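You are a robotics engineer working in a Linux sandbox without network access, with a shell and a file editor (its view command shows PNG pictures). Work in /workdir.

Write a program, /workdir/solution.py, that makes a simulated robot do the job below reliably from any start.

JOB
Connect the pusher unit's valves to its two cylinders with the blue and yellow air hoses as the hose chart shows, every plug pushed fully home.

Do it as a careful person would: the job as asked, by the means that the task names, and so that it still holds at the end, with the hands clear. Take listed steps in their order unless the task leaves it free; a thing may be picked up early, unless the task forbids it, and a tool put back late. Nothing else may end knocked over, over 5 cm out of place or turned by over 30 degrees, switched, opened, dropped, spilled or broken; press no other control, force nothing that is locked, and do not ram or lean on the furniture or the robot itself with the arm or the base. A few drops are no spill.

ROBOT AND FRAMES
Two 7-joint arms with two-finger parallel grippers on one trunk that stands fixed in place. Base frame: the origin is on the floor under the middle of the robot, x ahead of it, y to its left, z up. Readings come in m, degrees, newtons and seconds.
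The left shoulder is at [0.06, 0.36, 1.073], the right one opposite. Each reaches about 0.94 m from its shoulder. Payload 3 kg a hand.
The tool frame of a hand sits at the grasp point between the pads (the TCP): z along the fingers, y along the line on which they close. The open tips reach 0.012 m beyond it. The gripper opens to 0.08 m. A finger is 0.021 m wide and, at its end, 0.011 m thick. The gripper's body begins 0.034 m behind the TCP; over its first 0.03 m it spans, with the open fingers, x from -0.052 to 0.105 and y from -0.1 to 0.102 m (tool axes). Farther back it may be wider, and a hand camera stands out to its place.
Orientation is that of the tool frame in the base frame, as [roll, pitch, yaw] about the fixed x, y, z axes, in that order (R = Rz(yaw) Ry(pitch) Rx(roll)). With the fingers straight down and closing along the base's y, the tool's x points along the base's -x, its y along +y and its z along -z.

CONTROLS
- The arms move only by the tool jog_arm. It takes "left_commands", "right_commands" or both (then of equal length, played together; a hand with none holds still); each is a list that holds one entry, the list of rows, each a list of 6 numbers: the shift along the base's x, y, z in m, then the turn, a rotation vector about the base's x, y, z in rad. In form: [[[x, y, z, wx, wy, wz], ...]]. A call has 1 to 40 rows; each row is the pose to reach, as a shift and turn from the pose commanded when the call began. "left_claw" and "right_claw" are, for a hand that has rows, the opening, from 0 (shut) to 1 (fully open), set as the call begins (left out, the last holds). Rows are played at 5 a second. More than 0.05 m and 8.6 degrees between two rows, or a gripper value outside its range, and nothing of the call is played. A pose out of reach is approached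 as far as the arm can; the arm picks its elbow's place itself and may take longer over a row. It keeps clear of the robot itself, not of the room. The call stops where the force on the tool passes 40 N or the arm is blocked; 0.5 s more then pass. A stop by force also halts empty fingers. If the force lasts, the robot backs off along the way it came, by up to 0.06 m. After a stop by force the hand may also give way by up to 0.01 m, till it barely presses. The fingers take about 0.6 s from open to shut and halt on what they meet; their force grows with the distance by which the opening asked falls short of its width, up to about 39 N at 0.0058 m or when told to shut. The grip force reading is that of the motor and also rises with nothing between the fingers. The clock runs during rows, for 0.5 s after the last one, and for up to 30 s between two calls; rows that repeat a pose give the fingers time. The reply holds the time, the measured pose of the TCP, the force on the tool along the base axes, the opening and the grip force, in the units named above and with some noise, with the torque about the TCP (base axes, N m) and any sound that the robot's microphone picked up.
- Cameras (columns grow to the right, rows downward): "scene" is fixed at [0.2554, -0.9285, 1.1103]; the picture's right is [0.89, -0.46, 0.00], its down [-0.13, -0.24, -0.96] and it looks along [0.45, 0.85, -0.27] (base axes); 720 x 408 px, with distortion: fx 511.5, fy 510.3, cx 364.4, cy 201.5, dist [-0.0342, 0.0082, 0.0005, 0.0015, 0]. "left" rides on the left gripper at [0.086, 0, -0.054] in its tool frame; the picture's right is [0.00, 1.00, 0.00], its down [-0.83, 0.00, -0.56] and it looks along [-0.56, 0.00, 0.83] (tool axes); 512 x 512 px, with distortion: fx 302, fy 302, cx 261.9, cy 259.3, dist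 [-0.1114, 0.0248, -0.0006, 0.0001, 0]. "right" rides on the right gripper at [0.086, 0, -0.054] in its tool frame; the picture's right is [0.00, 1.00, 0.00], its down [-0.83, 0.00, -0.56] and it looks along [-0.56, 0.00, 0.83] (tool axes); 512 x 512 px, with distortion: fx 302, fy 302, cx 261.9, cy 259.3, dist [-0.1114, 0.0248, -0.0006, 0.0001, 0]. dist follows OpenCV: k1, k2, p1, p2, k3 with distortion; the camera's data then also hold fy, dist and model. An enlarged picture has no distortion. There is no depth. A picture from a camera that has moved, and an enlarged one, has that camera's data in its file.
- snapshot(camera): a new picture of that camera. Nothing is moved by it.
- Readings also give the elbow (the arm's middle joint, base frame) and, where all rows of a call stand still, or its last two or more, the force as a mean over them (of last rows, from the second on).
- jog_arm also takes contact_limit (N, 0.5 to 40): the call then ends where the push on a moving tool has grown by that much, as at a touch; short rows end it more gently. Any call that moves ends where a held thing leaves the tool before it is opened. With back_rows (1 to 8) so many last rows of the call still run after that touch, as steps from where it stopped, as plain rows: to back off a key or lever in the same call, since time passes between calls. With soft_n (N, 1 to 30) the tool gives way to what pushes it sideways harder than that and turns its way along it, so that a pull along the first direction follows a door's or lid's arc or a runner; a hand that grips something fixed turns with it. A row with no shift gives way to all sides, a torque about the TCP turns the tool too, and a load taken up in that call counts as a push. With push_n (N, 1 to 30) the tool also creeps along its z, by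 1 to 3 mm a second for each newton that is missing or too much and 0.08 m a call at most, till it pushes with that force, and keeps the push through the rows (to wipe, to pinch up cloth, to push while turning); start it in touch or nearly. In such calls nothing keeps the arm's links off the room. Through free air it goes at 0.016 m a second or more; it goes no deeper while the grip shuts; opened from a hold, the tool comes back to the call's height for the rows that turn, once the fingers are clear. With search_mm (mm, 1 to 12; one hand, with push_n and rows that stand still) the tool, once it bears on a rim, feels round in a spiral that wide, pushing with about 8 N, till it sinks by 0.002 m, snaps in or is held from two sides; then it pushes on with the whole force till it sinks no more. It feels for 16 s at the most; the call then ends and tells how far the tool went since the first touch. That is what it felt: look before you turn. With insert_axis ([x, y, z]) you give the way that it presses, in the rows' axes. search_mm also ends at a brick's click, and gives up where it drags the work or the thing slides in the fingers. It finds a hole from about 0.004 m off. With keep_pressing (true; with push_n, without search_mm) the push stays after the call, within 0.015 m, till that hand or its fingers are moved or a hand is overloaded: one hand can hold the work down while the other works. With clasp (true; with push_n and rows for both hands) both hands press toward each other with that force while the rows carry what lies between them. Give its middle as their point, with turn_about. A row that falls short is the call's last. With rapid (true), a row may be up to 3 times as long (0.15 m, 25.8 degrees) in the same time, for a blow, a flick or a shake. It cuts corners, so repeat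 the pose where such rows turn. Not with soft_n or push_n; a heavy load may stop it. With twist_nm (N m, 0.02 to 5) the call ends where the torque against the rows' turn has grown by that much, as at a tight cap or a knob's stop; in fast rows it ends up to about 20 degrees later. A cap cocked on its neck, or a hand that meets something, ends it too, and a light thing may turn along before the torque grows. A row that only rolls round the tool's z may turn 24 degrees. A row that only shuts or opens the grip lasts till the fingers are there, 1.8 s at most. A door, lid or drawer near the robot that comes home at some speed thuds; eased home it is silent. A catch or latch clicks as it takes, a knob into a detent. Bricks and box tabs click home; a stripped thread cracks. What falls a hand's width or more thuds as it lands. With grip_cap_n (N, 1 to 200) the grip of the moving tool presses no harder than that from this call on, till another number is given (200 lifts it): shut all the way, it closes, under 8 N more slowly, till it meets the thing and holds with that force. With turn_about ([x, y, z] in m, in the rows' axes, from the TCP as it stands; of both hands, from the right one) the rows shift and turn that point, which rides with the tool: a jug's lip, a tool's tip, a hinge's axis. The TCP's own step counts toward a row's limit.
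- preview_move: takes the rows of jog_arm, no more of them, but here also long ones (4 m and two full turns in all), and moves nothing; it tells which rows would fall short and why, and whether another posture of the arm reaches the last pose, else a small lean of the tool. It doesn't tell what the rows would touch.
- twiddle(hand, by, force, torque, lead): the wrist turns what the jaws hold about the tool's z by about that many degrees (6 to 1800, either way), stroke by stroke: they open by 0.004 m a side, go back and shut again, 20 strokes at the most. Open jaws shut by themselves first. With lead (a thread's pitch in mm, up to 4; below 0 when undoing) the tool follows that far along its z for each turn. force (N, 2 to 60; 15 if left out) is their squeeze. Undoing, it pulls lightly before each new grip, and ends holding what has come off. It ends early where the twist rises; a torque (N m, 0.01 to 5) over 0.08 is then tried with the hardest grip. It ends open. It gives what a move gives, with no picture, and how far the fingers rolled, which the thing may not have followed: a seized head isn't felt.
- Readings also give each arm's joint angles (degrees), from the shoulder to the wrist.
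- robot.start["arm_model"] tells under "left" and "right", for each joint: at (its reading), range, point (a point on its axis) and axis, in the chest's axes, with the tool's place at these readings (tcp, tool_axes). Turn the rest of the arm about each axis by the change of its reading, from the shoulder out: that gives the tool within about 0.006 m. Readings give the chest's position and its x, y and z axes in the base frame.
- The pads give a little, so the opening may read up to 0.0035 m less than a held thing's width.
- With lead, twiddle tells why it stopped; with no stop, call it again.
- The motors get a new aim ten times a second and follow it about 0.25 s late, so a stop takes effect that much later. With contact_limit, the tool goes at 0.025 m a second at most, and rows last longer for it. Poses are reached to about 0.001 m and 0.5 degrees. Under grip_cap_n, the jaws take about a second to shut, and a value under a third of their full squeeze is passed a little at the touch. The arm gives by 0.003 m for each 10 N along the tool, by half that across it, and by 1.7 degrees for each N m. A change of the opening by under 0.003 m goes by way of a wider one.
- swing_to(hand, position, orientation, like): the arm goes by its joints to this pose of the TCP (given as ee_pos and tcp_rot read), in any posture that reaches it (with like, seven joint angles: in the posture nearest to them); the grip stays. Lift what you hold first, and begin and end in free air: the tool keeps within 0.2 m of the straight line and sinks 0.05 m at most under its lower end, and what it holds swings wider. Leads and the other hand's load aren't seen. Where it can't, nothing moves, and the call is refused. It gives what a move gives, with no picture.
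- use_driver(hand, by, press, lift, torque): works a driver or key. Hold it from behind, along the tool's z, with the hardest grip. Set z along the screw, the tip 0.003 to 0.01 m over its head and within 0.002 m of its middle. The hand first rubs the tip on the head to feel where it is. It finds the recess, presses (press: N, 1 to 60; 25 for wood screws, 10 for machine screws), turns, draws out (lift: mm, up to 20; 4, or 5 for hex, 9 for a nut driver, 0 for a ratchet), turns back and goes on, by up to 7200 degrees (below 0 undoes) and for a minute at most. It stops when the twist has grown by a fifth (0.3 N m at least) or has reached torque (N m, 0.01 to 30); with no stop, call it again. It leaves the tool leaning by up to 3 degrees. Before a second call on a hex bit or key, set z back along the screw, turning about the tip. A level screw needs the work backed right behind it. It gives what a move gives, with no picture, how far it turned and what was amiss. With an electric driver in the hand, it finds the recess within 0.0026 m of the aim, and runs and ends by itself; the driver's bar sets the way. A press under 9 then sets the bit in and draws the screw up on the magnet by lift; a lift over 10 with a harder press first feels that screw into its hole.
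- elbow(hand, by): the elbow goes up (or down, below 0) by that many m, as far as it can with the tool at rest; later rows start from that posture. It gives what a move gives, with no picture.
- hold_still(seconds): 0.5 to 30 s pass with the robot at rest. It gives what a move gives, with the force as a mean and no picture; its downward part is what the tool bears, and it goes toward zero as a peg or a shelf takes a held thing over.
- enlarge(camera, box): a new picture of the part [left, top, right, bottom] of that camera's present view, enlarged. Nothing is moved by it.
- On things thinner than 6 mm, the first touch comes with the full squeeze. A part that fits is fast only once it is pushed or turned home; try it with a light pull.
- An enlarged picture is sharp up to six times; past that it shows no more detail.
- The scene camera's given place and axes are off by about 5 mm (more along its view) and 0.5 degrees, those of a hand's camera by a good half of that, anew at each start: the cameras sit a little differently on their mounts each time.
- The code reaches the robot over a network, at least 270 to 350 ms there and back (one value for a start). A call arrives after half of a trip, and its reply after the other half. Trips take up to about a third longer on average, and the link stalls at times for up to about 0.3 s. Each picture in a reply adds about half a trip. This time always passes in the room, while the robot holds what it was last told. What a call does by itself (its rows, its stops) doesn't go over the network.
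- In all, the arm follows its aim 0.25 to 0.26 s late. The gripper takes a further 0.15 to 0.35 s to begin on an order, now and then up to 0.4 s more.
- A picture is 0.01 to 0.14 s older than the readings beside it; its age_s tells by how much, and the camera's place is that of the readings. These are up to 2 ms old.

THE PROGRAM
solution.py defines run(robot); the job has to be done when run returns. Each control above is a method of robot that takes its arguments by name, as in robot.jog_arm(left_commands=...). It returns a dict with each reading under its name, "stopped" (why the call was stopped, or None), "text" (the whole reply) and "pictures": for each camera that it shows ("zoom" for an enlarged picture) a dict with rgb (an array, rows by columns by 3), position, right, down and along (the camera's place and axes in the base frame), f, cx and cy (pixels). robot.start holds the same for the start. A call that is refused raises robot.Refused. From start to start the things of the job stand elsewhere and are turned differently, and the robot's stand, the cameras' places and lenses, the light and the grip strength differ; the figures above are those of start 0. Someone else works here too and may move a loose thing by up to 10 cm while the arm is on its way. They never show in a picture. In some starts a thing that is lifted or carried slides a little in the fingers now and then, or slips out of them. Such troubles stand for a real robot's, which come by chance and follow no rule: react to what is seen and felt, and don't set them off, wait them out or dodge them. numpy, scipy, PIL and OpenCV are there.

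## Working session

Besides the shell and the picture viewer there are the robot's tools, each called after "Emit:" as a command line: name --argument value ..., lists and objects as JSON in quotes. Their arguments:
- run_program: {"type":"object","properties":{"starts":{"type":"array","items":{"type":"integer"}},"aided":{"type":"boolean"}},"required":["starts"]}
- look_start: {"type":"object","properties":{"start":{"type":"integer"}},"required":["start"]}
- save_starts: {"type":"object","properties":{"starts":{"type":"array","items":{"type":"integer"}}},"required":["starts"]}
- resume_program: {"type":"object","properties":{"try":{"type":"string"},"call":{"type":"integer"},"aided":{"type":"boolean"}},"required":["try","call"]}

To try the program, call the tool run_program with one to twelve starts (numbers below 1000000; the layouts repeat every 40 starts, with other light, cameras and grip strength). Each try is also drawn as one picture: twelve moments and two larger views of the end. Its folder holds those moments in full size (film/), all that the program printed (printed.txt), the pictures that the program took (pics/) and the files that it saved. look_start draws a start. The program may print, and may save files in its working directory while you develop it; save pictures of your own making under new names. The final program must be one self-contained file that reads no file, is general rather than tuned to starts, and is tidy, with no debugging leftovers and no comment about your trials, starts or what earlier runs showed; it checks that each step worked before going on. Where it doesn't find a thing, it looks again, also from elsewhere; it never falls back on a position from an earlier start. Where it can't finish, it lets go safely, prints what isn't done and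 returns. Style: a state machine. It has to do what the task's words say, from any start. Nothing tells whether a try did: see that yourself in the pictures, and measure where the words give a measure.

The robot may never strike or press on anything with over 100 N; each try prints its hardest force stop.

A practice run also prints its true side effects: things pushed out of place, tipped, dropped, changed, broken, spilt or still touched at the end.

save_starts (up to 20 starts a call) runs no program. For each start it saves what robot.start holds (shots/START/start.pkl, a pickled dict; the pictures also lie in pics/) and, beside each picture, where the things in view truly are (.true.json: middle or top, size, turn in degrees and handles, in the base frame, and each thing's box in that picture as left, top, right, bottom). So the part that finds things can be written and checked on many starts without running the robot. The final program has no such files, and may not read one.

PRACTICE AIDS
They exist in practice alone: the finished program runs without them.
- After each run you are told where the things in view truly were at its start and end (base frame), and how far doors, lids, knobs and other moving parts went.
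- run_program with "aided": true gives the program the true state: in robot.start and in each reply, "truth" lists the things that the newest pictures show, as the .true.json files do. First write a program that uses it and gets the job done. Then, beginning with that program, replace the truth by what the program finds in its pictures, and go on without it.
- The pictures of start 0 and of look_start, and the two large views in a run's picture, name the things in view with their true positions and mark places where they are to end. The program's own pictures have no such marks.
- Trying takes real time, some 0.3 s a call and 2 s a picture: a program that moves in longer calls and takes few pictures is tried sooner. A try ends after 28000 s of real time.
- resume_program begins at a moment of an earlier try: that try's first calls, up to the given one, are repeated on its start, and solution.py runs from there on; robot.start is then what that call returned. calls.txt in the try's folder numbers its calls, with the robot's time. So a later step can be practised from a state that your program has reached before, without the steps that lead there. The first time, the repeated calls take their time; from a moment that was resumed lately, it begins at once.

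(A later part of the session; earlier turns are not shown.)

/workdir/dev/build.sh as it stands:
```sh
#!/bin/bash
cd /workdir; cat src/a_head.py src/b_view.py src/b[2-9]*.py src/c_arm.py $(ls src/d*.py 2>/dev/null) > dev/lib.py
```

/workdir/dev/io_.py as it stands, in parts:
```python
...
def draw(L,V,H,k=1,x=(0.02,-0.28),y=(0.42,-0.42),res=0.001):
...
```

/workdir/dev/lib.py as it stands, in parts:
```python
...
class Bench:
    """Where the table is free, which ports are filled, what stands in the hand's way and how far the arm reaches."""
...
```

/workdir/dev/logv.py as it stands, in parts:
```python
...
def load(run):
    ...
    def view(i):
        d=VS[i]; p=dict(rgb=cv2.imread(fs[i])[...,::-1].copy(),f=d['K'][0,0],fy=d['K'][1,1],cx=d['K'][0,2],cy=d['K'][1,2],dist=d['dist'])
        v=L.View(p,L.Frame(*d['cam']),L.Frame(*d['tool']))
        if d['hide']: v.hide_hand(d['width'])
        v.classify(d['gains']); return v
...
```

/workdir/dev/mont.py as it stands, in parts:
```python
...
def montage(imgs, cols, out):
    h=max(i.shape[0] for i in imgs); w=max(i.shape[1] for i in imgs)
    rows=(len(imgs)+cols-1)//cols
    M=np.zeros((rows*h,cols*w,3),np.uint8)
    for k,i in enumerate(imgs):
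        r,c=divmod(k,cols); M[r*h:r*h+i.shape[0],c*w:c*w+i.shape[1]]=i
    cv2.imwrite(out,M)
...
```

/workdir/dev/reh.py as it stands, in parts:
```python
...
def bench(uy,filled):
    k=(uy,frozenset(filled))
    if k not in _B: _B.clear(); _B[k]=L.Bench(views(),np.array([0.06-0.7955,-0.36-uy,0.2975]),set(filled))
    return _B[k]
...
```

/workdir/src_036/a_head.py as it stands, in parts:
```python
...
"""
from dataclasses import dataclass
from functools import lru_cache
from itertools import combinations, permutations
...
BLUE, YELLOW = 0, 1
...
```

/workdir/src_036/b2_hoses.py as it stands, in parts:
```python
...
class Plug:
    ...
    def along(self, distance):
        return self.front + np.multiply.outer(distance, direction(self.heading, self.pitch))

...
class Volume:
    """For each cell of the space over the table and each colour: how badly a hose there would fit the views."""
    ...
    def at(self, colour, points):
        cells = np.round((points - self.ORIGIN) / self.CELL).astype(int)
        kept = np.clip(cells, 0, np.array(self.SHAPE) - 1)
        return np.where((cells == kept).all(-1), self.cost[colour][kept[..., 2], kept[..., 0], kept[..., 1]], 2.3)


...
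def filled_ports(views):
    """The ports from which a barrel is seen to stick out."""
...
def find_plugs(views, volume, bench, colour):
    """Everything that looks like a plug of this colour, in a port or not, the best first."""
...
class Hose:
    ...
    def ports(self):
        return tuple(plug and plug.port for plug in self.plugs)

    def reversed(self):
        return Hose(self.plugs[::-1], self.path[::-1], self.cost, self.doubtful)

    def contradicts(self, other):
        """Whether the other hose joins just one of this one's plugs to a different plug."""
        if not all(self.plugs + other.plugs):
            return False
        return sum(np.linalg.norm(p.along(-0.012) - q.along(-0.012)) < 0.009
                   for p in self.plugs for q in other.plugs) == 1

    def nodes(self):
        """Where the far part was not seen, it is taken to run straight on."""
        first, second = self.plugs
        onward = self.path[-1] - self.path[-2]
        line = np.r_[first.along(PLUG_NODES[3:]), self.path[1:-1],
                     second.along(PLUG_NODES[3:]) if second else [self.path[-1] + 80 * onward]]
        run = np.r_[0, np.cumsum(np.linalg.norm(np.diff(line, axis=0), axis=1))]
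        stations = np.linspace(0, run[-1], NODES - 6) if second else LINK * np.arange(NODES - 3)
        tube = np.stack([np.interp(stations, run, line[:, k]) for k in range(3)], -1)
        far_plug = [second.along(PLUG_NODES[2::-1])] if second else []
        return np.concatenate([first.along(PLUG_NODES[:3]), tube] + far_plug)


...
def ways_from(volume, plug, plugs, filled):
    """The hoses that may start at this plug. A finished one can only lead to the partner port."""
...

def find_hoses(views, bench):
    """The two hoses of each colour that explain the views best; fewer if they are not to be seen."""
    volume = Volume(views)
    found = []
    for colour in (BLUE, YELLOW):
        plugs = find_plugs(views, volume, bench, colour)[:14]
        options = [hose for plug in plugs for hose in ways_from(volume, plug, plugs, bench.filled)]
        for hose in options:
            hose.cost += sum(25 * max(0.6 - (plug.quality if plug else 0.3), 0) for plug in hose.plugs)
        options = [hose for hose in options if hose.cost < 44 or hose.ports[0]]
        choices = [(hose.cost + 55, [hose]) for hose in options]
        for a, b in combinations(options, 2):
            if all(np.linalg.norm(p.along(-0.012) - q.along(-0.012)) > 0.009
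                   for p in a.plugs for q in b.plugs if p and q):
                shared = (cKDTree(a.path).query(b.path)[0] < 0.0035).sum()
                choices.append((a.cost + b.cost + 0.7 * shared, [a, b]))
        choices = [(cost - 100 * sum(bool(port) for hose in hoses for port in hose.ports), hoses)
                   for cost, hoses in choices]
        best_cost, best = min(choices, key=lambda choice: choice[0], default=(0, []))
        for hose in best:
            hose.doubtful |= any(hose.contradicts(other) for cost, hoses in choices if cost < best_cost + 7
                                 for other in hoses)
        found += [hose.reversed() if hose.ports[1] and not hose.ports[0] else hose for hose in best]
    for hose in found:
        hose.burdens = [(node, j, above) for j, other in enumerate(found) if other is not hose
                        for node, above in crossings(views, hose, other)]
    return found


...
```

View /workdir/dev/m.png

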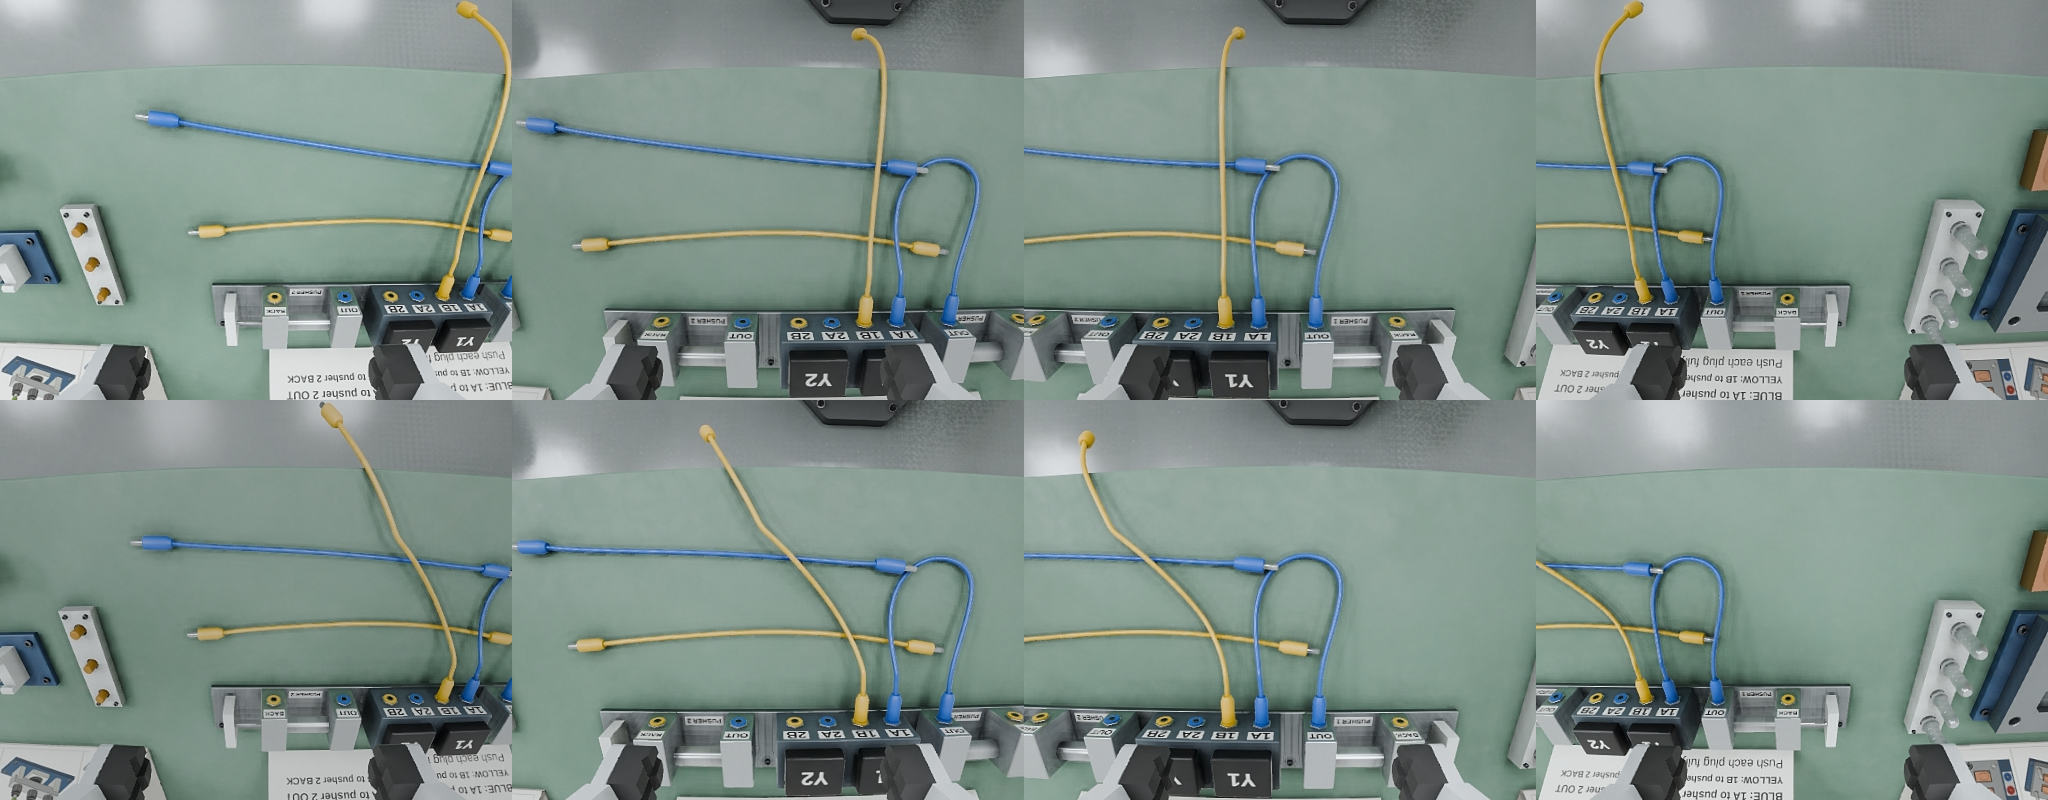

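```bash
cd /workdir; grep -H "| real" runs/0[123]*/printed.txt | grep -E " T" | cut -c1-260; cat dev/reh.py; cat dev/sim.py
```

```text
runs/021_start34/printed.txt: p 1B? T? T 1BACK 2A 2OUT 1A 1OUT | real 2498
runs/025_start28/printed.txt: 2A? T? T 2OUT? rake 2B 2BACK p 1B 1BACK 1A 1OUT | real 1389
runs/030_start42/printed.txt: rake 2A p? wipe[descend>set_]? rake? wipe? p? 2B[descend>set_]? 2B? 2BACK? T P p 1A 1OUT 1B 1BACK 2OUT? | real 2921
runs/030_start52/printed.txt: 2A? T 2B 2BACK p rake 1B 1BACK 2OUT? rake? 1A? 1OUT? | real 2161
runs/032_start55/printed.txt: 2B 1A 1OUT p rake P 1B[inspect>take]? T 2BACK? 1B? 1BACK? 2A 2OUT | real 2012
runs/032_start56/printed.txt: 2A P 2OUT rake 2B? T 2BACK 1A 1OUT 1B 1BACK | real 1591
runs/032_start58/printed.txt: wipe 1A p 2A? T 2OUT 1OUT? p? 2B? 2BACK? 1B? 1BACK? | real 1933
runs/035_start64/printed.txt: p rake 1A p T 1OUT p 1B 1BACK 2A 2OUT 2B 2BACK | real 2141
runs/038_start93/printed.txt: 1A 1OUT 1B? p? T??? rake??? 2A??? 2OUT??? 1BACK? rake??? t? 2B? p? 2B? rake? wipe? p? rake? rake? wipe? p? 2B? rake? 2B? p? rake? 2B? p? 2B? p? 2B? p? rake? 2B? rake? 2B? p? 2B? p? rake? 2B? p? rake? rake? p? | real 4765
# usage: reh.py NAME first last : rehearses the planner on made-up layouts; reh.py NAME show K [first last]
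import os; os.environ['OMP_NUM_THREADS']='1'; os.environ['OPENBLAS_NUM_THREADS']='1'
from sim import *
import cv2,glob; cv2.setNumThreads(1)
from io_ import *
_V=[]; PER=[]
def views():
    if not _V:
        for d,rgb in pickle.load(open('dev/views.pkl','rb')):
            v=L.View(dict(rgb=rgb,f=d['K'][0,0],fy=d['K'][1,1],cx=d['K'][0,2],cy=d['K'][1,2],dist=d['dist']),L.Frame(*d['cam']),L.Frame(*d['tool'])); v.hide_hand(d['width']); v.classify(d['gains']); _V.append(v)
    return _V
_B={}
def bench(uy,filled):
    k=(uy,frozenset(filled))
    if k not in _B: _B.clear(); _B[k]=L.Bench(views(),np.array([0.06-0.7955,-0.36-uy,0.2975]),set(filled))
    return _B[k]
def start(seed):
    rng=np.random.default_rng(seed); S=Sim(lam=rng.uniform(0.085,0.105)+0.015*(seed>=100)+0.004*(seed>=200),plug=rng.uniform(3.5,6),mu=rng.uniform(0.3,0.45)+0.2*(seed>=100)-0.15*(seed>=200),muf=0.7+0.5*(seed>=100)); uy=rng.choice([-0.18,-0.13])
    while True:
        N=[]; order=rng.permutation(4)
        for h in range(4):
            while True:
                hd=np.radians(rng.choice([4,22])*rng.uniform(-1,1)*1.2); bend=rng.choice([0.05,0.05,0.9])*rng.uniform(-1,1)
                a=hd+bend*np.clip(np.linspace(-1.2,1.2,34),-1,1)/2; n=np.r_[[[0,0]],np.cumsum(L.LINK*np.c_[np.sin(a),np.cos(a)],0)]
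                n+=[rng.uniform(-0.22,-0.04 if seed<100 else -0.015),rng.uniform(-0.12,0.14)]-n.mean(0)
                if -0.228<n[:,0].min() and n[:,0].max()<-0.012 and all(np.linalg.norm(n[[2,-3]][:,None]-m[:,:2],axis=-1).min()>0.011 and np.linalg.norm(m[[2,-3]][:,None,:2]-n,axis=-1).min()>0.011
                    and (np.linalg.norm(n[:,None]-m[:,:2],axis=-1).min(1)<0.012).sum()<12 for m in N): break
            N.append(np.c_[n,np.full(35,T+0.008+0.007*order[h])])
        S.set(N,[(None,None)]*4); S.wait(0.8); n=S.nodes()
        if n[...,0].min()>-0.235: return S,uy,rng
def perceive(S,rng):
    N=S.nodes(); H=[]; ix=[]
    for k,n in enumerate(N):
        n=n+rng.normal(0,[0.0003,0.0003,0.0005]); ports=S.ports[k]; c=k//2; seen=(n[:,2]>T-0.004)&(n[:,0]>-0.32)
        def plug(q,port,ok):
            if port: return L.Plug(c,L.port_place(port),0.,port=port)
            if not ok: return None
            d=q[0]-q[3]; h=np.degrees(np.arctan2(d[1],d[0])); p=np.degrees(np.arcsin(d[2]/np.linalg.norm(d))); return L.Plug(c,q[2]+0.018*L.direction(h,p),h,p)
        P=[plug(n,ports[0],seen[:4].all() and n[2,0]>-0.275),plug(n[::-1],ports[1],seen[-4:].all() and n[-3,0]>-0.275)]; flip=False
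        if (ports[1] and not ports[0]) or P[0] is None: n=n[::-1]; P=P[::-1]; seen=seen[::-1]; flip=True
        if P[0] is None: continue
        path=np.stack([np.interp(np.arange(3,31.1,0.5),np.arange(35),n[:,j]) for j in range(3)],-1)
        if P[1] is None:
            m=np.flatnonzero(~seen); path=path[:max(2*((m[0] if len(m) else 35)-3),4)]
        H.append(L.Hose(tuple(P),path,0)); ix.append((k,flip))
    for h in H:
        h.burdens=[]
        for jj,o in enumerate(H):
            if o is h: continue
            ln=[np.stack([np.interp(np.arange(0,34,0.125),np.arange(35),ax) for ax in e.nodes().T],-1) for e in (h,o)]
            g,ne=L.cKDTree(ln[1][:,:2]).query(ln[0][:,:2])
            for i in np.flatnonzero((g<0.003)&(g<=L.minimum_filter1d(g,41))): h.burdens.append((round(i/8),jj,0.5+0.5*np.tanh((ln[1][ne[i],2]-ln[0][i,2])/0.004+rng.normal(0,0.4))))
    return H,ix
def code(st):
    s=bool(st.hose.ports[0])
    if st.kind=='connect': return ('2' if s else 'L')+('(%.0f)'%-st.worth if st.worth<-1.5 else '')
    if st.kind=='shift': return 'tpTP'[(st.node in (2,32))+2*s]
    return 'w' if st.wipe else st.kind[0]
def rehearse(seed,most=50):
    S,uy,rng=start(seed); log=''; rec=[]; tid=[]; end='slow'; cpu=0; prng=np.random.default_rng(0); backs=[]
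    for it in range(most):
        filled=[p for h in S.ports for p in h if p]; N=S.nodes()
        if len(filled)==8: end='ok'; break
        if (N[:,:,2].max(1)<T-0.01).any(): end='FELL'; break
        H,ix=perceive(S,rng); t=time.process_time(); P=L.Planner(bench(uy,filled),H,backs,tid,prng); st=P.choose(); cpu+=time.process_time()-t; st and PER.append(st.peril)
        rec.append((N,[list(p) for p in S.ports],st and (code(st),st.grip,L.port_place(st.port) if st.port else st.goal,st.worth,P.troubles_now.sum())))
        if st is None: log+='!'; continue
        tid=[] if st.kind=='connect' else tid+[st]; log+=code(st); k,flip=ix[[i for i,h in enumerate(H) if h is st.hose][0]]
        S.step(st.kind,k,34-st.node if flip else st.node,st.grip,st.goal,st.port,L.laying_way(st.grip,st.port,st.lane) if st.port and not st.hose.ports[0] else (),st.wipe)
    rec.append((S.nodes(),S.ports,None))
    return dict(seed=seed,end=end,n=it,log=log,rec=rec,cpu=cpu,uy=uy)
def sketch(r,i,sc=400):
    N,ports,st=r; im=np.full((int(0.33*sc),int(0.86*sc),3),235,np.uint8); px=lambda p:(int((0.42-p[1])*sc),int((0.02-p[0])*sc))
    cv2.rectangle(im,px((0.03,0.29)),px((0,-0.29)),(90,90,90),-1); cv2.line(im,px((-0.254,.45)),px((-0.254,-.45)),(0,0,0))
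    segs=sorted(((n[j,2]+n[j+1,2],k,j) for k,n in enumerate(N) for j in range(34)))
    for _,k,j in segs: cv2.line(im,px(N[k,j]),px(N[k,j+1]),[(200,90,0),(255,170,60),(0,170,220),(0,120,170)][k],5 if j in(1,2,31,32) else 2)
    if st:
        cv2.arrowedLine(im,px(st[1]),px(st[2]),(0,0,255),1,tipLength=0.1); cv2.putText(im,f'{i} {st[0]} w{st[3]:.1f} T{st[4]:.1f}',(3,im.shape[0]-4),0,0.4,(0,0,0))
    return im
def job(a):
    r=rehearse(a[1]); pickle.dump(r,open(f'/tmp/reh/{a[0]}_{a[1]}.pkl','wb')); return r['seed'],r['end'],r['n'],r['log'],r['cpu']
if __name__=='__main__':
    os.makedirs('/tmp/reh',exist_ok=True); name=sys.argv[1]
    if sys.argv[2]=='show':
        ims=[]
        for spec in sys.argv[3:]:
            k,a,b=(list(map(int,spec.split(':')))+[0,99])[:3] if ':' in spec else (int(spec),0,99)
            r=pickle.load(open(f'/tmp/reh/{name}_{k}.pkl','rb')); ims+=[sketch(e,i) for i,e in enumerate(r['rec']) if a<=i<=b]
            while len(ims)%5: ims.append(ims[-1]*0)
        montage(ims,5,'dev/m.png')
    else:
        import multiprocessing as mp; t=time.time(); R=[]
        with mp.Pool(2) as p:
            for r in p.imap(job,[(name,s) for s in range(int(sys.argv[2]),int(sys.argv[3]))]):
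                R.append(r)
                if r[1]!='ok' or r[2]>int(os.environ.get('LONG',0)): print(*r[:4],flush=True)
        n=np.array([r[2] for r in R if r[1]=='ok']); print(name,'ok',len(n),'of',len(R),'fell',sum(r[1]=='FELL' for r in R),'steps 50/90/max',np.percentile(n,[50,90,100]),'mean %.1f'%n.mean(),'plan cpu/step %.1f'%(sum(r[4] for r in R)/sum(r[2] for r in R)),'t %.0f'%(time.time()-t))
# my own rough model of the bench, for rehearsing the planner offline
import sys,time,pickle,os; sys.path.insert(0,'/workdir/dev')
import numpy as np, mujoco, lib as L
from scipy.spatial.transform import Rotation as Rt
NS=14; SL=L.TUBE/NS; T=L.TABLE
def xml(nh=4,lam=0.11,plug=4.0,mu=0.5,tau=0.02,dt=0.003,roll=0.002,muf=0.7):
    w=0.02; EI=w*9.81*lam**3; k=EI/SL; mp=plug*w*0.043; b=''; eq=''
    def pg(s,x0): return (f'<geom type="capsule" fromto="{x0+s*0.0075} 0 0 {x0+s*0.0235} 0 0" size="0.007" mass="{mp*0.8}" condim="6" friction="{mu} 0.001 {roll}"/>'
                          f'<geom type="capsule" fromto="{x0+s*0.03} 0 0 {x0+s*0.04} 0 0" size="0.003" mass="{mp*0.2}" contype="2" conaffinity="6"/>')
    for h in range(nh):
        b+=f'<body name="h{h}_0"><freejoint/>'+pg(-1,0)
        for i in range(1,NS+2):
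            kk=k*(2 if i in(1,NS+1) else 1)
            b+=f'<body name="h{h}_{i}" pos="{0 if i==1 else SL} 0 0"><joint type="ball" stiffness="{kk}" damping="{kk*tau}" armature="{kk*dt*dt*0.5}"/>'
            b+=pg(1,0) if i==NS+1 else f'<geom type="capsule" fromto="0 0 0 {SL} 0 0" size="0.0025" mass="{w*SL}"/>'
        b+='</body>'*(NS+2)
        eq+=''.join(f'<weld name="p{h}_{e}" body1="world" body2="h{h}_{i}" active="false" solref="0.006 1" solimp="0.999 0.9999 0.001"/>' for e,i in enumerate((0,NS+1)))
        eq+=''.join(f'<weld name="g{h}_{i}" body1="hand" body2="h{h}_{i}" active="false" solref="0.006 1" solimp="0.999 0.9999 0.001"/>' for i in range(NS+2))
    fing=''.join(f'<body name="f{s}" gravcomp="1" pos="0 0 1"><freejoint/><geom type="box" size="0.0105 0.0055 0.025" mass="50" friction="{muf}" priority="1" contype="4" conaffinity="0"/></body>' for s in (0,1))
    return f'''<mujoco><option timestep="{dt}" integrator="implicitfast" iterations="12" ls_iterations="8" tolerance="1e-6" jacobian="sparse"/>
<default><geom friction="{mu}" solref="0.007 1" solimp="0.95 0.99 0.001" contype="3" conaffinity="7"/></default>
<worldbody><geom type="box" pos="0.146 0 {T-0.02}" size="0.4 0.8 0.02" conaffinity="3"/><geom type="plane" pos="0 0 -0.5" size="2 2 1"/>
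<geom type="box" pos="0.062 0 0" size="0.06 0.275 0.04" contype="1" conaffinity="1"/><geom type="box" pos="-0.03 0.50 {T}" size="0.11 0.11 0.012"/>
<body name="hand" mocap="true"/>{fing}{b}</worldbody><equality>{eq}</equality></mujoco>'''
def q_(R): return np.roll(Rt.from_matrix(R).as_quat(),1)
class Sim:
    def __init__(s,**k):
        s.m=mujoco.MjModel.from_xml_string(xml(**k)); s.d=mujoco.MjData(s.m)
        s.B=np.array([[s.m.body(f'h{h}_{i}').id for i in range(NS+2)] for h in range(k.get('nh',4))]); s.speed=0.2; s.film=None
    def set(s,nodes,ports):
        m,d=s.m,s.d; mujoco.mj_resetData(m,d); s.ports=[list(p) for p in ports]; s.held=None
        for h,n in enumerate(nodes):
            n=np.array(n,float); n[:,2]=np.maximum(n[:,2],T+0.0025); n[[0,1,2,3,-4,-3,-2,-1],2]=np.maximum(n[[0,1,2,3,-4,-3,-2,-1],2],T+0.007)
            p=n[3:-3:2]; dirs=np.r_[[n[3]-n[0]],np.diff(p,axis=0),[n[-1]-n[-4]]]; dirs/=np.linalg.norm(dirs,axis=1,keepdims=True)
            hd=np.degrees(np.arctan2(dirs[0,1],dirs[0,0])); R=L.turn('z',hd)@L.turn('y',-np.degrees(np.arcsin(dirs[0,2])))
            a=m.jnt_qposadr[m.body_jntadr[s.B[h,0]]]; d.qpos[a:a+3]=p[0]; d.qpos[a+3:a+7]=q_(R); a+=7
            for v in dirs[1:]:
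                l=R.T@v; ax=np.cross([1,0,0],l); r=Rt.from_rotvec(ax/(np.linalg.norm(ax)+1e-12)*np.arccos(np.clip(l[0],-1,1))).as_matrix()
                d.qpos[a:a+4]=q_(r); a+=4; R=R@r
        s.pose=np.array([0,0,0.5,0,0.]); s.gap=0.022; s.place(); mujoco.mj_forward(m,d)
        for h in range(len(s.B)):
            for e in (0,1):
                if s.ports[h][e]: s.seat(h,e,s.ports[h][e])
    def weld(s,name,p,R):
        i=s.m.equality(name).id; s.m.eq_data[i,:3]=0; s.m.eq_data[i,3:6]=p; s.m.eq_data[i,6:10]=q_(R); s.m.eq_data[i,10]=0.05; s.d.eq_active[i]=1; return i
    def seat(s,h,e,port):
        R=s.d.xmat[s.B[h,-e]].reshape(3,3); t=np.array([1. if e else -1,0,0]); ax=np.cross(R[:,0],t)
        s.weld(f'p{h}_{e}',L.port_place(port)-[0.03,0,0],Rt.from_rotvec(ax).as_matrix()@R); s.ports[h][e]=port
    def place(s,dt=None):
        F=L.hand_frame(s.pose); q=q_(F.R); s.d.mocap_pos[0]=F.p; s.d.mocap_quat[:]=q
        for k,sg in ((0,1),(1,-1)):
            p=F.outer(np.array([0,sg*(s.gap/2+0.0055),-0.013])); s.d.qpos[7*k+3:7*k+7]=q; s.d.qvel[6*k:6*k+6]=0
            if dt: s.d.qvel[6*k:6*k+3]=(p-s.d.qpos[7*k:7*k+3])/dt
            else: s.d.qpos[7*k:7*k+3]=p
    def go(s,pose=None,gap=None,speed=None):
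        pose=s.pose if pose is None else np.array(pose,float); gap=s.gap if gap is None else gap; a,g=s.pose.copy(),s.gap; s.place()
        t=max(np.linalg.norm(pose[:3]-a[:3]),abs(pose[3]-a[3])/500,abs(gap-g)*2)/(speed or s.speed); n=int(t/s.m.opt.timestep/2)+1
        for u in np.linspace(0,1,n+1)[1:]:
            s.pose=a+u*(pose-a); s.gap=g+u*(gap-g); s.place(2*s.m.opt.timestep); mujoco.mj_step(s.m,s.d,2)
        s.place()
    def wait(s,t): mujoco.mj_step(s.m,s.d,int(t/s.m.opt.timestep))
    def calm(s):
        for _ in range(60): s.wait(0.015); s.d.qvel[12:]*=0.9
    def nodes(s):
        out=[]
        for h in range(len(s.B)):
            P=s.d.xpos[s.B[h,1:]]; tube=np.stack([np.interp(np.arange(29)/2,np.arange(15),P[:,k]) for k in range(3)],-1)
            a=-s.d.xmat[s.B[h,0]][::3]; b=s.d.xmat[s.B[h,-1]][::3]; o=(L.PLUG_NODES[:3]+0.03)[:,None]
            out.append(np.r_[P[0]+o*a,tube,P[-1]+o[::-1]*b])
        return np.array(out)
    def take(s,h,node,grip):
        """fingers down at grip, then the hose is held, level if it is a plug"""
        i=0 if node<4 else NS+1 if node>30 else min((node-3)//2+1,NS); s.gap=L.GAP; s.pose=L.at_height(grip,grip[2]+0.02); s.go(L.at_height(grip,grip[2]+0.0008))
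        s.go(gap=0.0155 if i in(0,NS+1) else 0.0075); F=L.hand_frame(s.pose); b=s.B[h,i]
        s.held=s.weld(f'g{h}_{i}',F.inner(s.d.xpos[b]),F.R.T@s.d.xmat[b].reshape(3,3)); return i
    def let_go(s):
        if s.held is not None: s.d.eq_active[s.held]=0; s.held=None; s.go(gap=L.GAP); s.wait(0.15)
        s.go(L.at_height(s.pose,s.pose[2]+0.03)); s.pose[2]=0.5; s.place(); s.wait(0.4)
    def press(s,grip):
        s.gap=0.; s.pose=L.at_height(grip,grip[2]+0.01); s.place(); F=[s.m.body('f0').geomadr[0],s.m.body('f1').geomadr[0]]; back=0
        for _ in range(900):
            c=s.d.contact; on=np.isin(c.geom,F).any(1) if s.d.ncon else []; pen=-c.dist[on].min() if np.any(on) else 0
            p=s.pose.copy(); p[2]=max(p[2]+(-0.0001 if pen<0.0002 else 0.00003),grip[2])
            if back or pen>=0.0002 or p[2]<=grip[2]: p[:2]-=0.0001*L.direction(p[3])[:2]; back+=0.0001
            s.go(p)
            if back>0.026: break
        s.go(L.at_height(s.pose,grip[2]+0.02)); s.wait(0.2)
    def step(s,kind,h,node,grip,goal,port,via=(),wipe=False):
        grip=np.array(grip,float)
        if kind=='rake':
            if wipe: s.press(grip)
            s.gap=0.; s.pose=L.at_height(grip,grip[2]+0.02); s.go(L.at_height(grip,grip[2]+0.0016)); s.go(L.at_height(goal,goal[2]+0.0016),speed=0.12)
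            p=s.pose.copy(); p[:3]+=0.01*L.direction(p[3],35); s.go(p)
        elif kind=='shift':
            s.take(h,node,grip); z=T+0.035; s.go(L.at_height(grip,z))
            for v in list(via)+[goal]: s.go(L.at_height(v,z))
            s.wait(0.1); s.go(L.at_height(goal,goal[2]+0.002))
        else:
            n=s.nodes()[h]; g=L.plug_grip(n[:,:2],node); g[3]=grip[3]+L.wrap(g[3]-grip[3]); g[2]=max(grip[2],g[2]); s.take(h,node,g); z=s.pose[2]-s.nodes()[h,node,2]; y=L.PORTS[port][0]
            s.go(L.at_height(s.pose,0.035))
            for j,v in enumerate(via):
                s.go(v,speed=0.3 if j<5 else 0.06 if j==5 else 0.15)
                if j in(1,4): s.calm()
            s.go([-L.STANDOFF-L.GRIP_BACK,y,0.035,0,L.TILT])
            s.go([-0.04,y,z,0,L.TILT]); s.go([-L.GRIP_BACK,y,z,0,L.TILT]); s.seat(h,int(node>2),port)
        s.let_go()
```

```bash
cd /workdir; python3 - <<'E'
p='src/b2_hoses.py'; s=open(p).read()
a='''        return np.where((cells == kept).all(-1), self.cost[colour][kept[..., 2], kept[..., 0], kept[..., 1]], 2.3)
'''
b=a+'''
    def without(self, hose):
        """The same with this hose taken out, so that no other one is traced along it."""
        taken = np.zeros(self.SHAPE[:2], np.float32)
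        cells = np.round((hose.path - self.ORIGIN) / self.CELL).astype(np.int32)
        cv2.polylines(taken, [cells[:, [1, 0]].copy()], False, 0.7, 9)
        rest = copy(self)
        rest.cost = [cost + taken for cost in self.cost]
        return rest
'''
assert a in s; s=s.replace(a,b)
a=s[s.index('    def contradicts(self, other):'):s.index('    def nodes(self):')]
b='''    def has(self, plug):
        return any(own and np.linalg.norm(own.along(-0.012) - plug.along(-0.012)) < 0.009 for own in self.plugs)

    def plugs_shared(self, other):
        return sum(self.has(plug) for plug in other.plugs if plug)

    def contradicts(self, other):
        """Whether the other hose joins just one of this one's plugs to a different plug."""
        return all(self.plugs + other.plugs) and self.plugs_shared(other) == 1

'''
s=s.replace(a,b)
a=s[s.index('def find_hoses(views, bench):'):s.index('    for hose in found:\n        hose.burdens')]
b='''def possible_hoses(volume, plugs, filled):
    """The hoses that may start at any of these plugs, the likeliest first."""
    hoses = [hose for plug in plugs for hose in ways_from(volume, plug, plugs, filled)]
    for hose in hoses:
        hose.cost += sum(25 * max(0.6 - (plug.quality if plug else 0.3), 0) for plug in hose.plugs)
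    return sorted((hose for hose in hoses if hose.cost < 44 or hose.ports[0]), key=lambda hose: hose.cost)


def explanations(options):
    """Pairs of these hoses and single ones with their costs, the best first. Each plug in a port has to be
    accounted for, and so should each one that is clearly seen."""
    choices = [(hose.cost + 55, [hose]) for hose in options]
    for a, b in combinations(options, 2):
        if not a.plugs_shared(b):
            shared = (cKDTree(a.path).query(b.path)[0] < 0.0035).sum()
            choices.append((a.cost + b.cost + 0.7 * shared, [a, b]))
    choices = [(cost - sum(100 if plug.port else 25 * max(plug.quality - 0.5, 0)
                           for hose in hoses for plug in hose.plugs if plug), hoses) for cost, hoses in choices]
    return sorted(choices, key=lambda choice: choice[0]) or [(0, [])]


def find_pair(volume, plugs, filled):
    """The two hoses of one colour that explain the views best; fewer if they are not to be seen.
    Where they cross, one is easily mistaken for the other, so each is traced again with its mate taken out."""
    options = possible_hoses(volume, plugs, filled)
    if sum(all(hose.plugs) for hose in explanations(options)[0][1]) < 2:
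        mates = []
        for hose in options:
            if all(hose.plugs) and hose.cost < 30 and all(hose.plugs_shared(mate) < 2 for mate in mates):
                mates.append(hose)
        for mate in mates[:3]:
            options += possible_hoses(volume.without(mate), [plug for plug in plugs if not mate.has(plug)], filled)
    choices = explanations(options)
    best_cost, best = choices[0]
    rivals = [hose for cost, hoses in choices if cost < best_cost + 7 for hose in hoses]
    unaccounted = len(best) < 2 or (not all(best[0].plugs + best[1].plugs)
                                    and cKDTree(best[0].path[:, :2]).query(best[1].path[:, :2])[0].min() < 0.01)
    for hose in best:
        hose.doubtful |= any(hose.contradicts(rival) for rival in rivals) or (unaccounted and not all(hose.ports))
    return [hose.reversed() if hose.ports[1] and not hose.ports[0] else hose for hose in best]


def find_hoses(views, bench):
    volume = Volume(views)
    found = [hose for colour in (BLUE, YELLOW)
             for hose in find_pair(volume, find_plugs(views, volume, bench, colour)[:14], bench.filled)]
'''
s=s.replace(a,b)
open(p,'w').write(s)
p='src/a_head.py'; s=open(p).read()
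s=s.replace("from dataclasses import dataclass\n","from copy import copy\nfrom dataclasses import dataclass\n")
open(p,'w').write(s)
E
bash dev/build.sh
cat > dev/t30.py <<'E'
# usage: t30.py OUT RUN:K ... : re-run the hose finder on logged surveys, compare with the log
import os; os.environ['OMP_NUM_THREADS']='1'; os.environ['OPENBLAS_NUM_THREADS']='1'
import sys,time; sys.path.insert(0,'/workdir/dev')
from logv import *
cv2.setNumThreads(1)
def desc(H): return ' '.join('%s%s%.0f%s%s'%('by'[h.colour],''.join(p.replace('pusher ','').replace(' ','')+':' for p in h.ports if p),h.cost,'' if all(h.plugs) else '-','?' if h.doubtful else '') for h in H)
def same(A,B): return len(A)==len(B) and all(any(a.colour==b.colour and a.plugs_shared(b)==sum(p is not None for p in a.plugs)==sum(p is not None for p in b.plugs) and a.doubtful==b.doubtful for b in B) for a in A)
def job(spec):
    run,k=spec.split(':'); LOG,view,fs=load('runs/'+run); e=[e for e in LOG if e[0]=='survey'][int(k)]
    V=[view(i) for i in range(e[1]-4,e[1])]; V.sort(key=lambda v:v.camera.p[1]); old=hoses(e[2])
    B=L.Bench(V,np.array([0.06-0.7955,-0.18,0.2975]),L.filled_ports(V)); t=time.process_time(); H=L.find_hoses(V,B); t=time.process_time()-t
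    im,px=draw(L,V,H,x=(0.03,-0.33),y=(0.42,-0.42),res=0.0018); cv2.putText(im,spec[-10:]+' '+desc(H),(3,im.shape[0]-5),0,0.36,(0,0,255),1,cv2.LINE_AA)
    return spec,same(old,H),desc(old),desc(H),t,im
if __name__=='__main__':
    import multiprocessing as mp; R=[]
    with mp.Pool(2) as p:
        for r in p.imap(job,sys.argv[2:]):
            R.append(r)
            if not r[1] or sys.argv[1]=='all': print(r[0],'|',r[2],'->',r[3],'| %.0fs'%r[4],flush=True)
    print(len(R),'same',sum(r[1] for r in R),'cpu max %.0f'%max(r[4] for r in R)); pickle.dump(R,open('/tmp/t30.pkl','wb'))
    ims=[r[5] for r in R if not r[1] or sys.argv[1]=='all']
    if ims: montage(ims[:24],4,'/workdir/dev/m.png')
E
python3 dev/t30.py all $(for k in 3 4 5 6 7 8 9 10 11 12 15 16 19 20 21 22; do echo 038_start93:$k; done)
```

```text
038_start93:3 | b1A:1OUT:17 b11 y1B:40- y12 -> b11 b1A:1OUT:17 y12? y1B:40-? | 11s
038_start93:4 | b1OUT:1A:45? b12 y1B:16 y42- -> b12 b1OUT:1A:45? y12? y1B:40-? | 13s
038_start93:5 | b1OUT:1A:19 b11 y1B:40- y13 -> b11 b1OUT:1A:19 y13? y1B:40-? | 12s
038_start93:6 | b1OUT:1A:18 b10 y1B:41- y11 -> b10 b1OUT:1A:18 y11? y1B:41-? | 12s
038_start93:7 | b1OUT:1A:45? b11 y1B:14 -> b11 b1OUT:1A:45? y12? y1B:42-? | 20s
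038_start93:8 | b1A:1OUT:18 b11 y1B:14 -> b11 b1A:1OUT:18 y11? y1B:40-? | 15s
038_start93:9 | b1OUT:1A:22 b12 y1B:15 -> b12 b1OUT:1A:22 y13? y1B:41-? | 16s
038_start93:10 | b1A:1OUT:18 b10 y1B:14 -> b10 b1A:1OUT:18 y11? y1B:41-? | 15s
038_start93:11 | b1A:1OUT:18 b12 y1B:16 -> b12 b1A:1OUT:18 y13? y1B:41-? | 14s
038_start93:12 | b1A:1OUT:18 b10 y1B:17 -> b10 b1A:1OUT:18 y12? y1B:42-? | 15s
038_start93:15 | b1OUT:1A:23 b2A:12 y1B:18 -> b2A:12 b1OUT:1A:23 y13? y1B:43-? | 15s
038_start93:16 | b1A:1OUT:16 b2A:11 y1B:17 -> b2A:11 b1A:1OUT:16 y14? y1B:41-? | 14s
038_start93:19 | b1A:1OUT:25 b2A:2OUT:45? y1B:17 -> b1A:1OUT:25 b2A:2OUT:45? y14? y1B:42-? | 17s
038_start93:20 | b1OUT:1A:19 b2A:2OUT:45? y1B:17 -> b1OUT:1A:19 b2A:2OUT:45? y14? y1B:42-? | 14s
038_start93:21 | b1OUT:1A:20 b2A:2OUT:45? y1B:18 -> b1OUT:1A:20 b2A:2OUT:45? y15? y1B:43-? | 13s
038_start93:22 | b1A:1OUT:16 b2A:2OUT:19 y1B:17 -> b1A:1OUT:16 b2A:2OUT:19 y14? y1B:43-? | 15s
16 same 0 cpu max 20
```

View /workdir/dev/m.png

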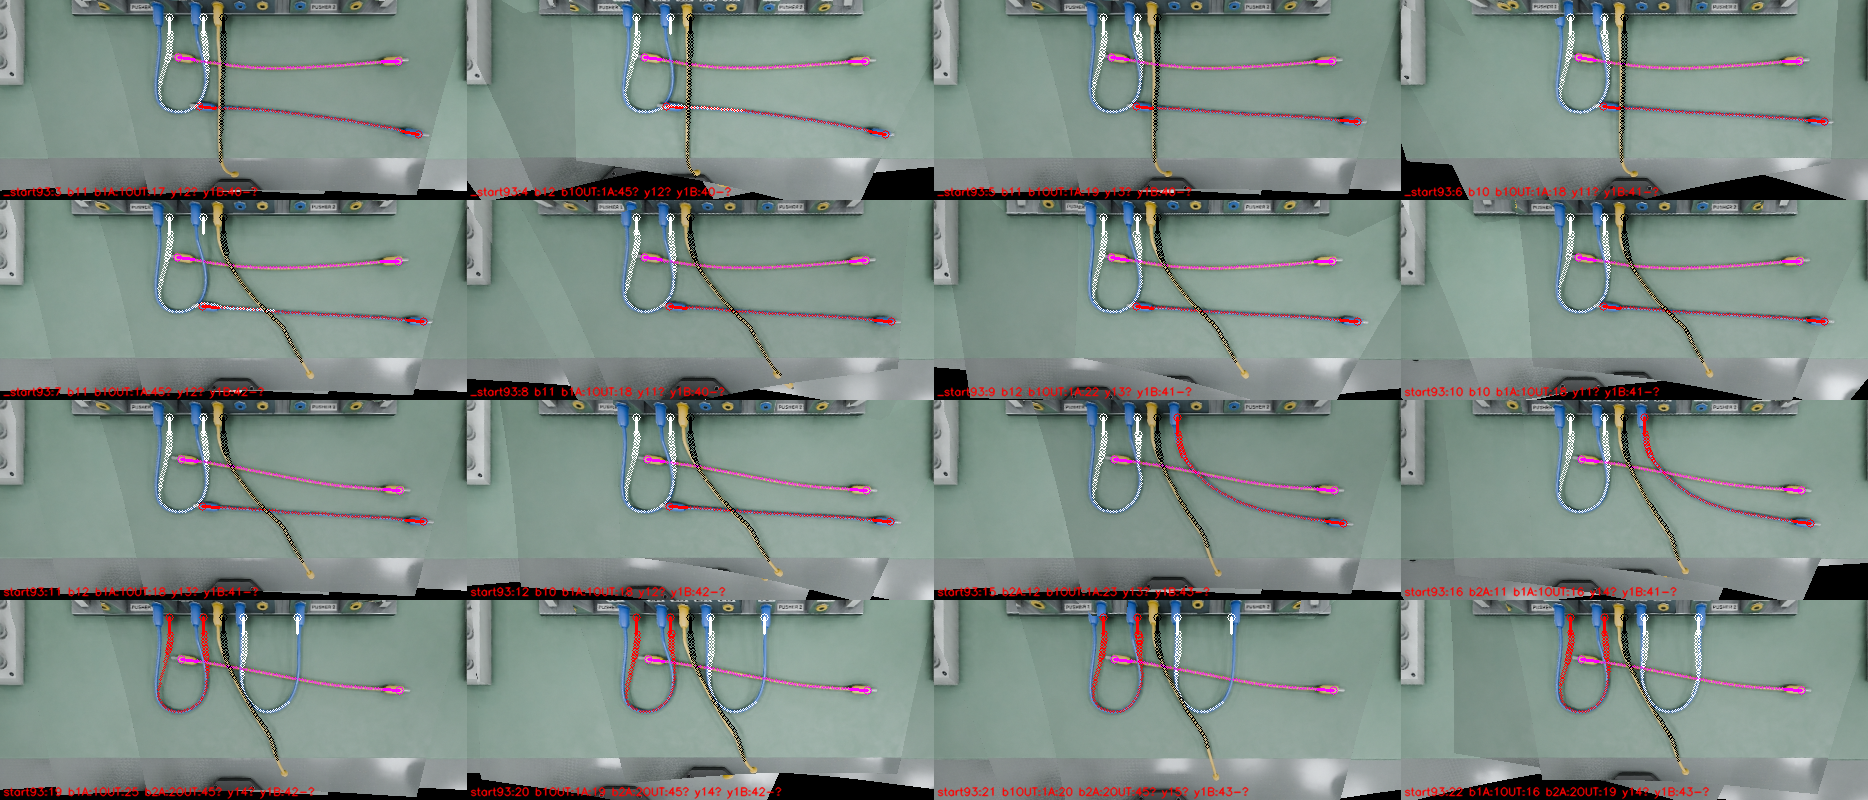

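```bash
cd /workdir; grep -n -i -E "pop|thud" runs/038_start93/log.txt | cut -c1-300 | head; grep -n -A1 "^lift" runs/038_start93/log.txt | grep play | cut -c1-330; grep -n -A1 "^shift" runs/038_start93/log.txt | grep play | grep stopped | cut -c1-260;  grep -n -A1 "^rake" runs/038_start93/log.txt | grep play | grep stopped | cut -c1-260; grep -h -i -o -E "[a-z ]*pop[a-z ]*" runs/0*/log.txt | sort | uniq -c
```

```text
45-   play 31 27 -> [-0.1271, -0.1067, 0.36] [-96.7, 20.0] at [-0.1276, -0.1075, 0.3599] [-96.7, 20.0] w 0.0126 F [0.2, -0.2, -0.5] {'contact_limit': 8} t 79.3  
135-   play 89 27 -> [-0.17, 0.22, 0.36] [93.7, 20.0] at [-0.1702, 0.2214, 0.3599] [93.7, 20.0] w 0.0124 F [-0.4, 0.5, -0.4] {'contact_limit': 8} t 260.0  
344-   play 237 27 -> [-0.1626, 0.039, 0.36] [83.8, 20.0] at [-0.1619, 0.0384, 0.36] [83.7, 20.1] w 0.0127 F [-0.5, -0.7, -0.1] {'contact_limit': 8} t 711.5  
636-   play 442 28 -> [-0.17, 0.22, 0.36] [101.1, 20.0] at [-0.1772, 0.2515, 0.2291] [101.3, 19.9] w 0.0123 F [2.6, -4.9, -5.0] {'contact_limit': 8} t 1367.5 stopped in row 19 (right hand): the force on the tool changed by as much as was asked; the commanded 
717-   play 497 28 -> [-0.1426, 0.22, 0.36] [86.1, 20.0] at [-0.1411, 0.2518, 0.2473] [86.1, 19.9] w 0.0124 F [1.7, -4.7, -4.8] {'contact_limit': 8} t 1542.0 stopped in row 20 (right hand): the force on the tool changed by as much as was asked; the commanded 
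1028-   play 716 28 -> [-0.1533, 0.22, 0.36] [93.4, 20.0] at [-0.1523, 0.2498, 0.2477] [93.4, 20.1] w 0.0127 F [2.7, -3.5, -4.9] {'contact_limit': 8} t 2122.2 stopped in row 20 (right hand): the force on the tool changed by as much as was asked; the commanded 
1105-   play 769 28 -> [-0.17, 0.22, 0.36] [85.6, 20.0] at [-0.1719, 0.2453, 0.2408] [85.8, 19.9] w 0.0122 F [1.9, -4.5, -4.4] {'contact_limit': 8} t 2280.3 stopped in row 20 (right hand): the force on the tool changed by as much as was asked; the commanded 
1222-   play 850 28 -> [-0.1597, 0.22, 0.36] [78.8, 20.0] at [-0.159, 0.2472, 0.2484] [78.8, 19.9] w 0.0126 F [1.6, -2.6, -2.1] {'contact_limit': 8} t 2497.9 stopped in row 20 (right hand): the force on the tool changed by as much as was asked; the commanded 
1304-   play 906 28 -> [-0.12, 0.22, 0.36] [75.3, 20.0] at [-0.1178, 0.2454, 0.2659] [75.2, 19.9] w 0.0129 F [2.3, -4.5, -5.6] {'contact_limit': 8} t 2659.0 stopped in row 22 (right hand): the force on the tool changed by as much as was asked; the commanded 
1386-   play 962 27 -> [-0.17, -0.0792, 0.36] [-100.4, 20.0] at [-0.1855, -0.0766, 0.1594] [-100.3, 19.9] w 0.0127 F [2.9, 4.8, -3.6] {'contact_limit': 8} t 2821.7 stopped in row 14 (right hand): the force on the tool changed by as much as was asked; the commanded 
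1504-   play 1044 28 -> [-0.1374, 0.22, 0.36] [66.1, 20.0] at [-0.1351, 0.244, 0.2568] [66.2, 19.8] w 0.0127 F [1.8, -4.1, -5.4] {'contact_limit': 8} t 3043.5 stopped in row 21 (right hand): the force on the tool changed by as much as was asked; the commanded 
1582-   play 1098 28 -> [-0.17, 0.22, 0.36] [74.0, 20.0] at [-0.1728, 0.2474, 0.2297] [74.1, 20.1] w 0.0124 F [2.2, -4.1, -4.7] {'contact_limit': 8} t 3188.1 stopped in row 19 (right hand): the force on the tool changed by as much as was asked; the commanded 
1663-   play 1153 28 -> [-0.1266, 0.22, 0.36] [76.6, 20.0] at [-0.126, 0.2529, 0.2468] [76.5, 20.2] w 0.0129 F [2.3, -3.6, -5.8] {'contact_limit': 8} t 3345.8 stopped in row 20 (right hand): the force on the tool changed by as much as was asked; the commanded 
1780-   play 1234 27 -> [-0.17, -0.0909, 0.36] [-102.6, 20.0] at [-0.1804, -0.0875, 0.1474] [-102.6, 19.7] w 0.0128 F [4.2, 5.8, -3.2] {'contact_limit': 8} t 3563.8 stopped in row 13 (right hand): the force on the tool changed by as much as was asked; the commanded 
596-   play 415 14 -> [-0.0895, 0.2294, 0.0] [133.7, 0.0] at [-0.1046, 0.2012, -0.0012] [135.4, -0.1] w 0.0043 F [1.3, -6.1, 0.3] {'contact_limit': 10} t 1279.7 stopped in row 13 (right hand): the force on the tool changed by as much as was asked; the commande
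1345-   play 934 10 -> [-0.1915, -0.153, 0.0] [71.8, 0.0] at [-0.2091, -0.1072, 0.0023] [68.7, 0.4] w 0.0126 F [4.0, 7.6, 0.2] {'contact_limit': 10} t 2742.5 stopped in row 8 (right hand): the force on the tool changed by as much as was asked; the commanded  
1428-   play 991 9 -> [-0.172, -0.1732, 0.0] [74.0, 20.0] at [-0.1854, -0.1196, -0.0] [74.5, 20.5] w 0.0128 F [2.5, 6.5, 0.1] {'contact_limit': 10} t 2904.2 stopped in row 6 (right hand): the force on the tool changed by as much as was asked; the commanded  
1704-   play 1181 8 -> [-0.1832, -0.1684, 0.0] [71.8, 0.0] at [-0.1944, -0.1156, 0.0009] [70.7, 0.4] w 0.0127 F [2.9, 6.3, -1.1] {'contact_limit': 10} t 3432.0 stopped in row 6 (right hand): the force on the tool changed by as much as was asked; the commanded 
1822-   play 1263 8 -> [-0.1601, -0.1691, 0.0] [-104.5, 0.0] at [-0.1748, -0.1254, 0.0007] [-104.8, -0.6] w 0.0126 F [2.9, 7.3, -0.1] {'contact_limit': 10} t 3642.8 stopped in row 6 (right hand): the force on the tool changed by as much as was asked; the comma
      1    pop
```

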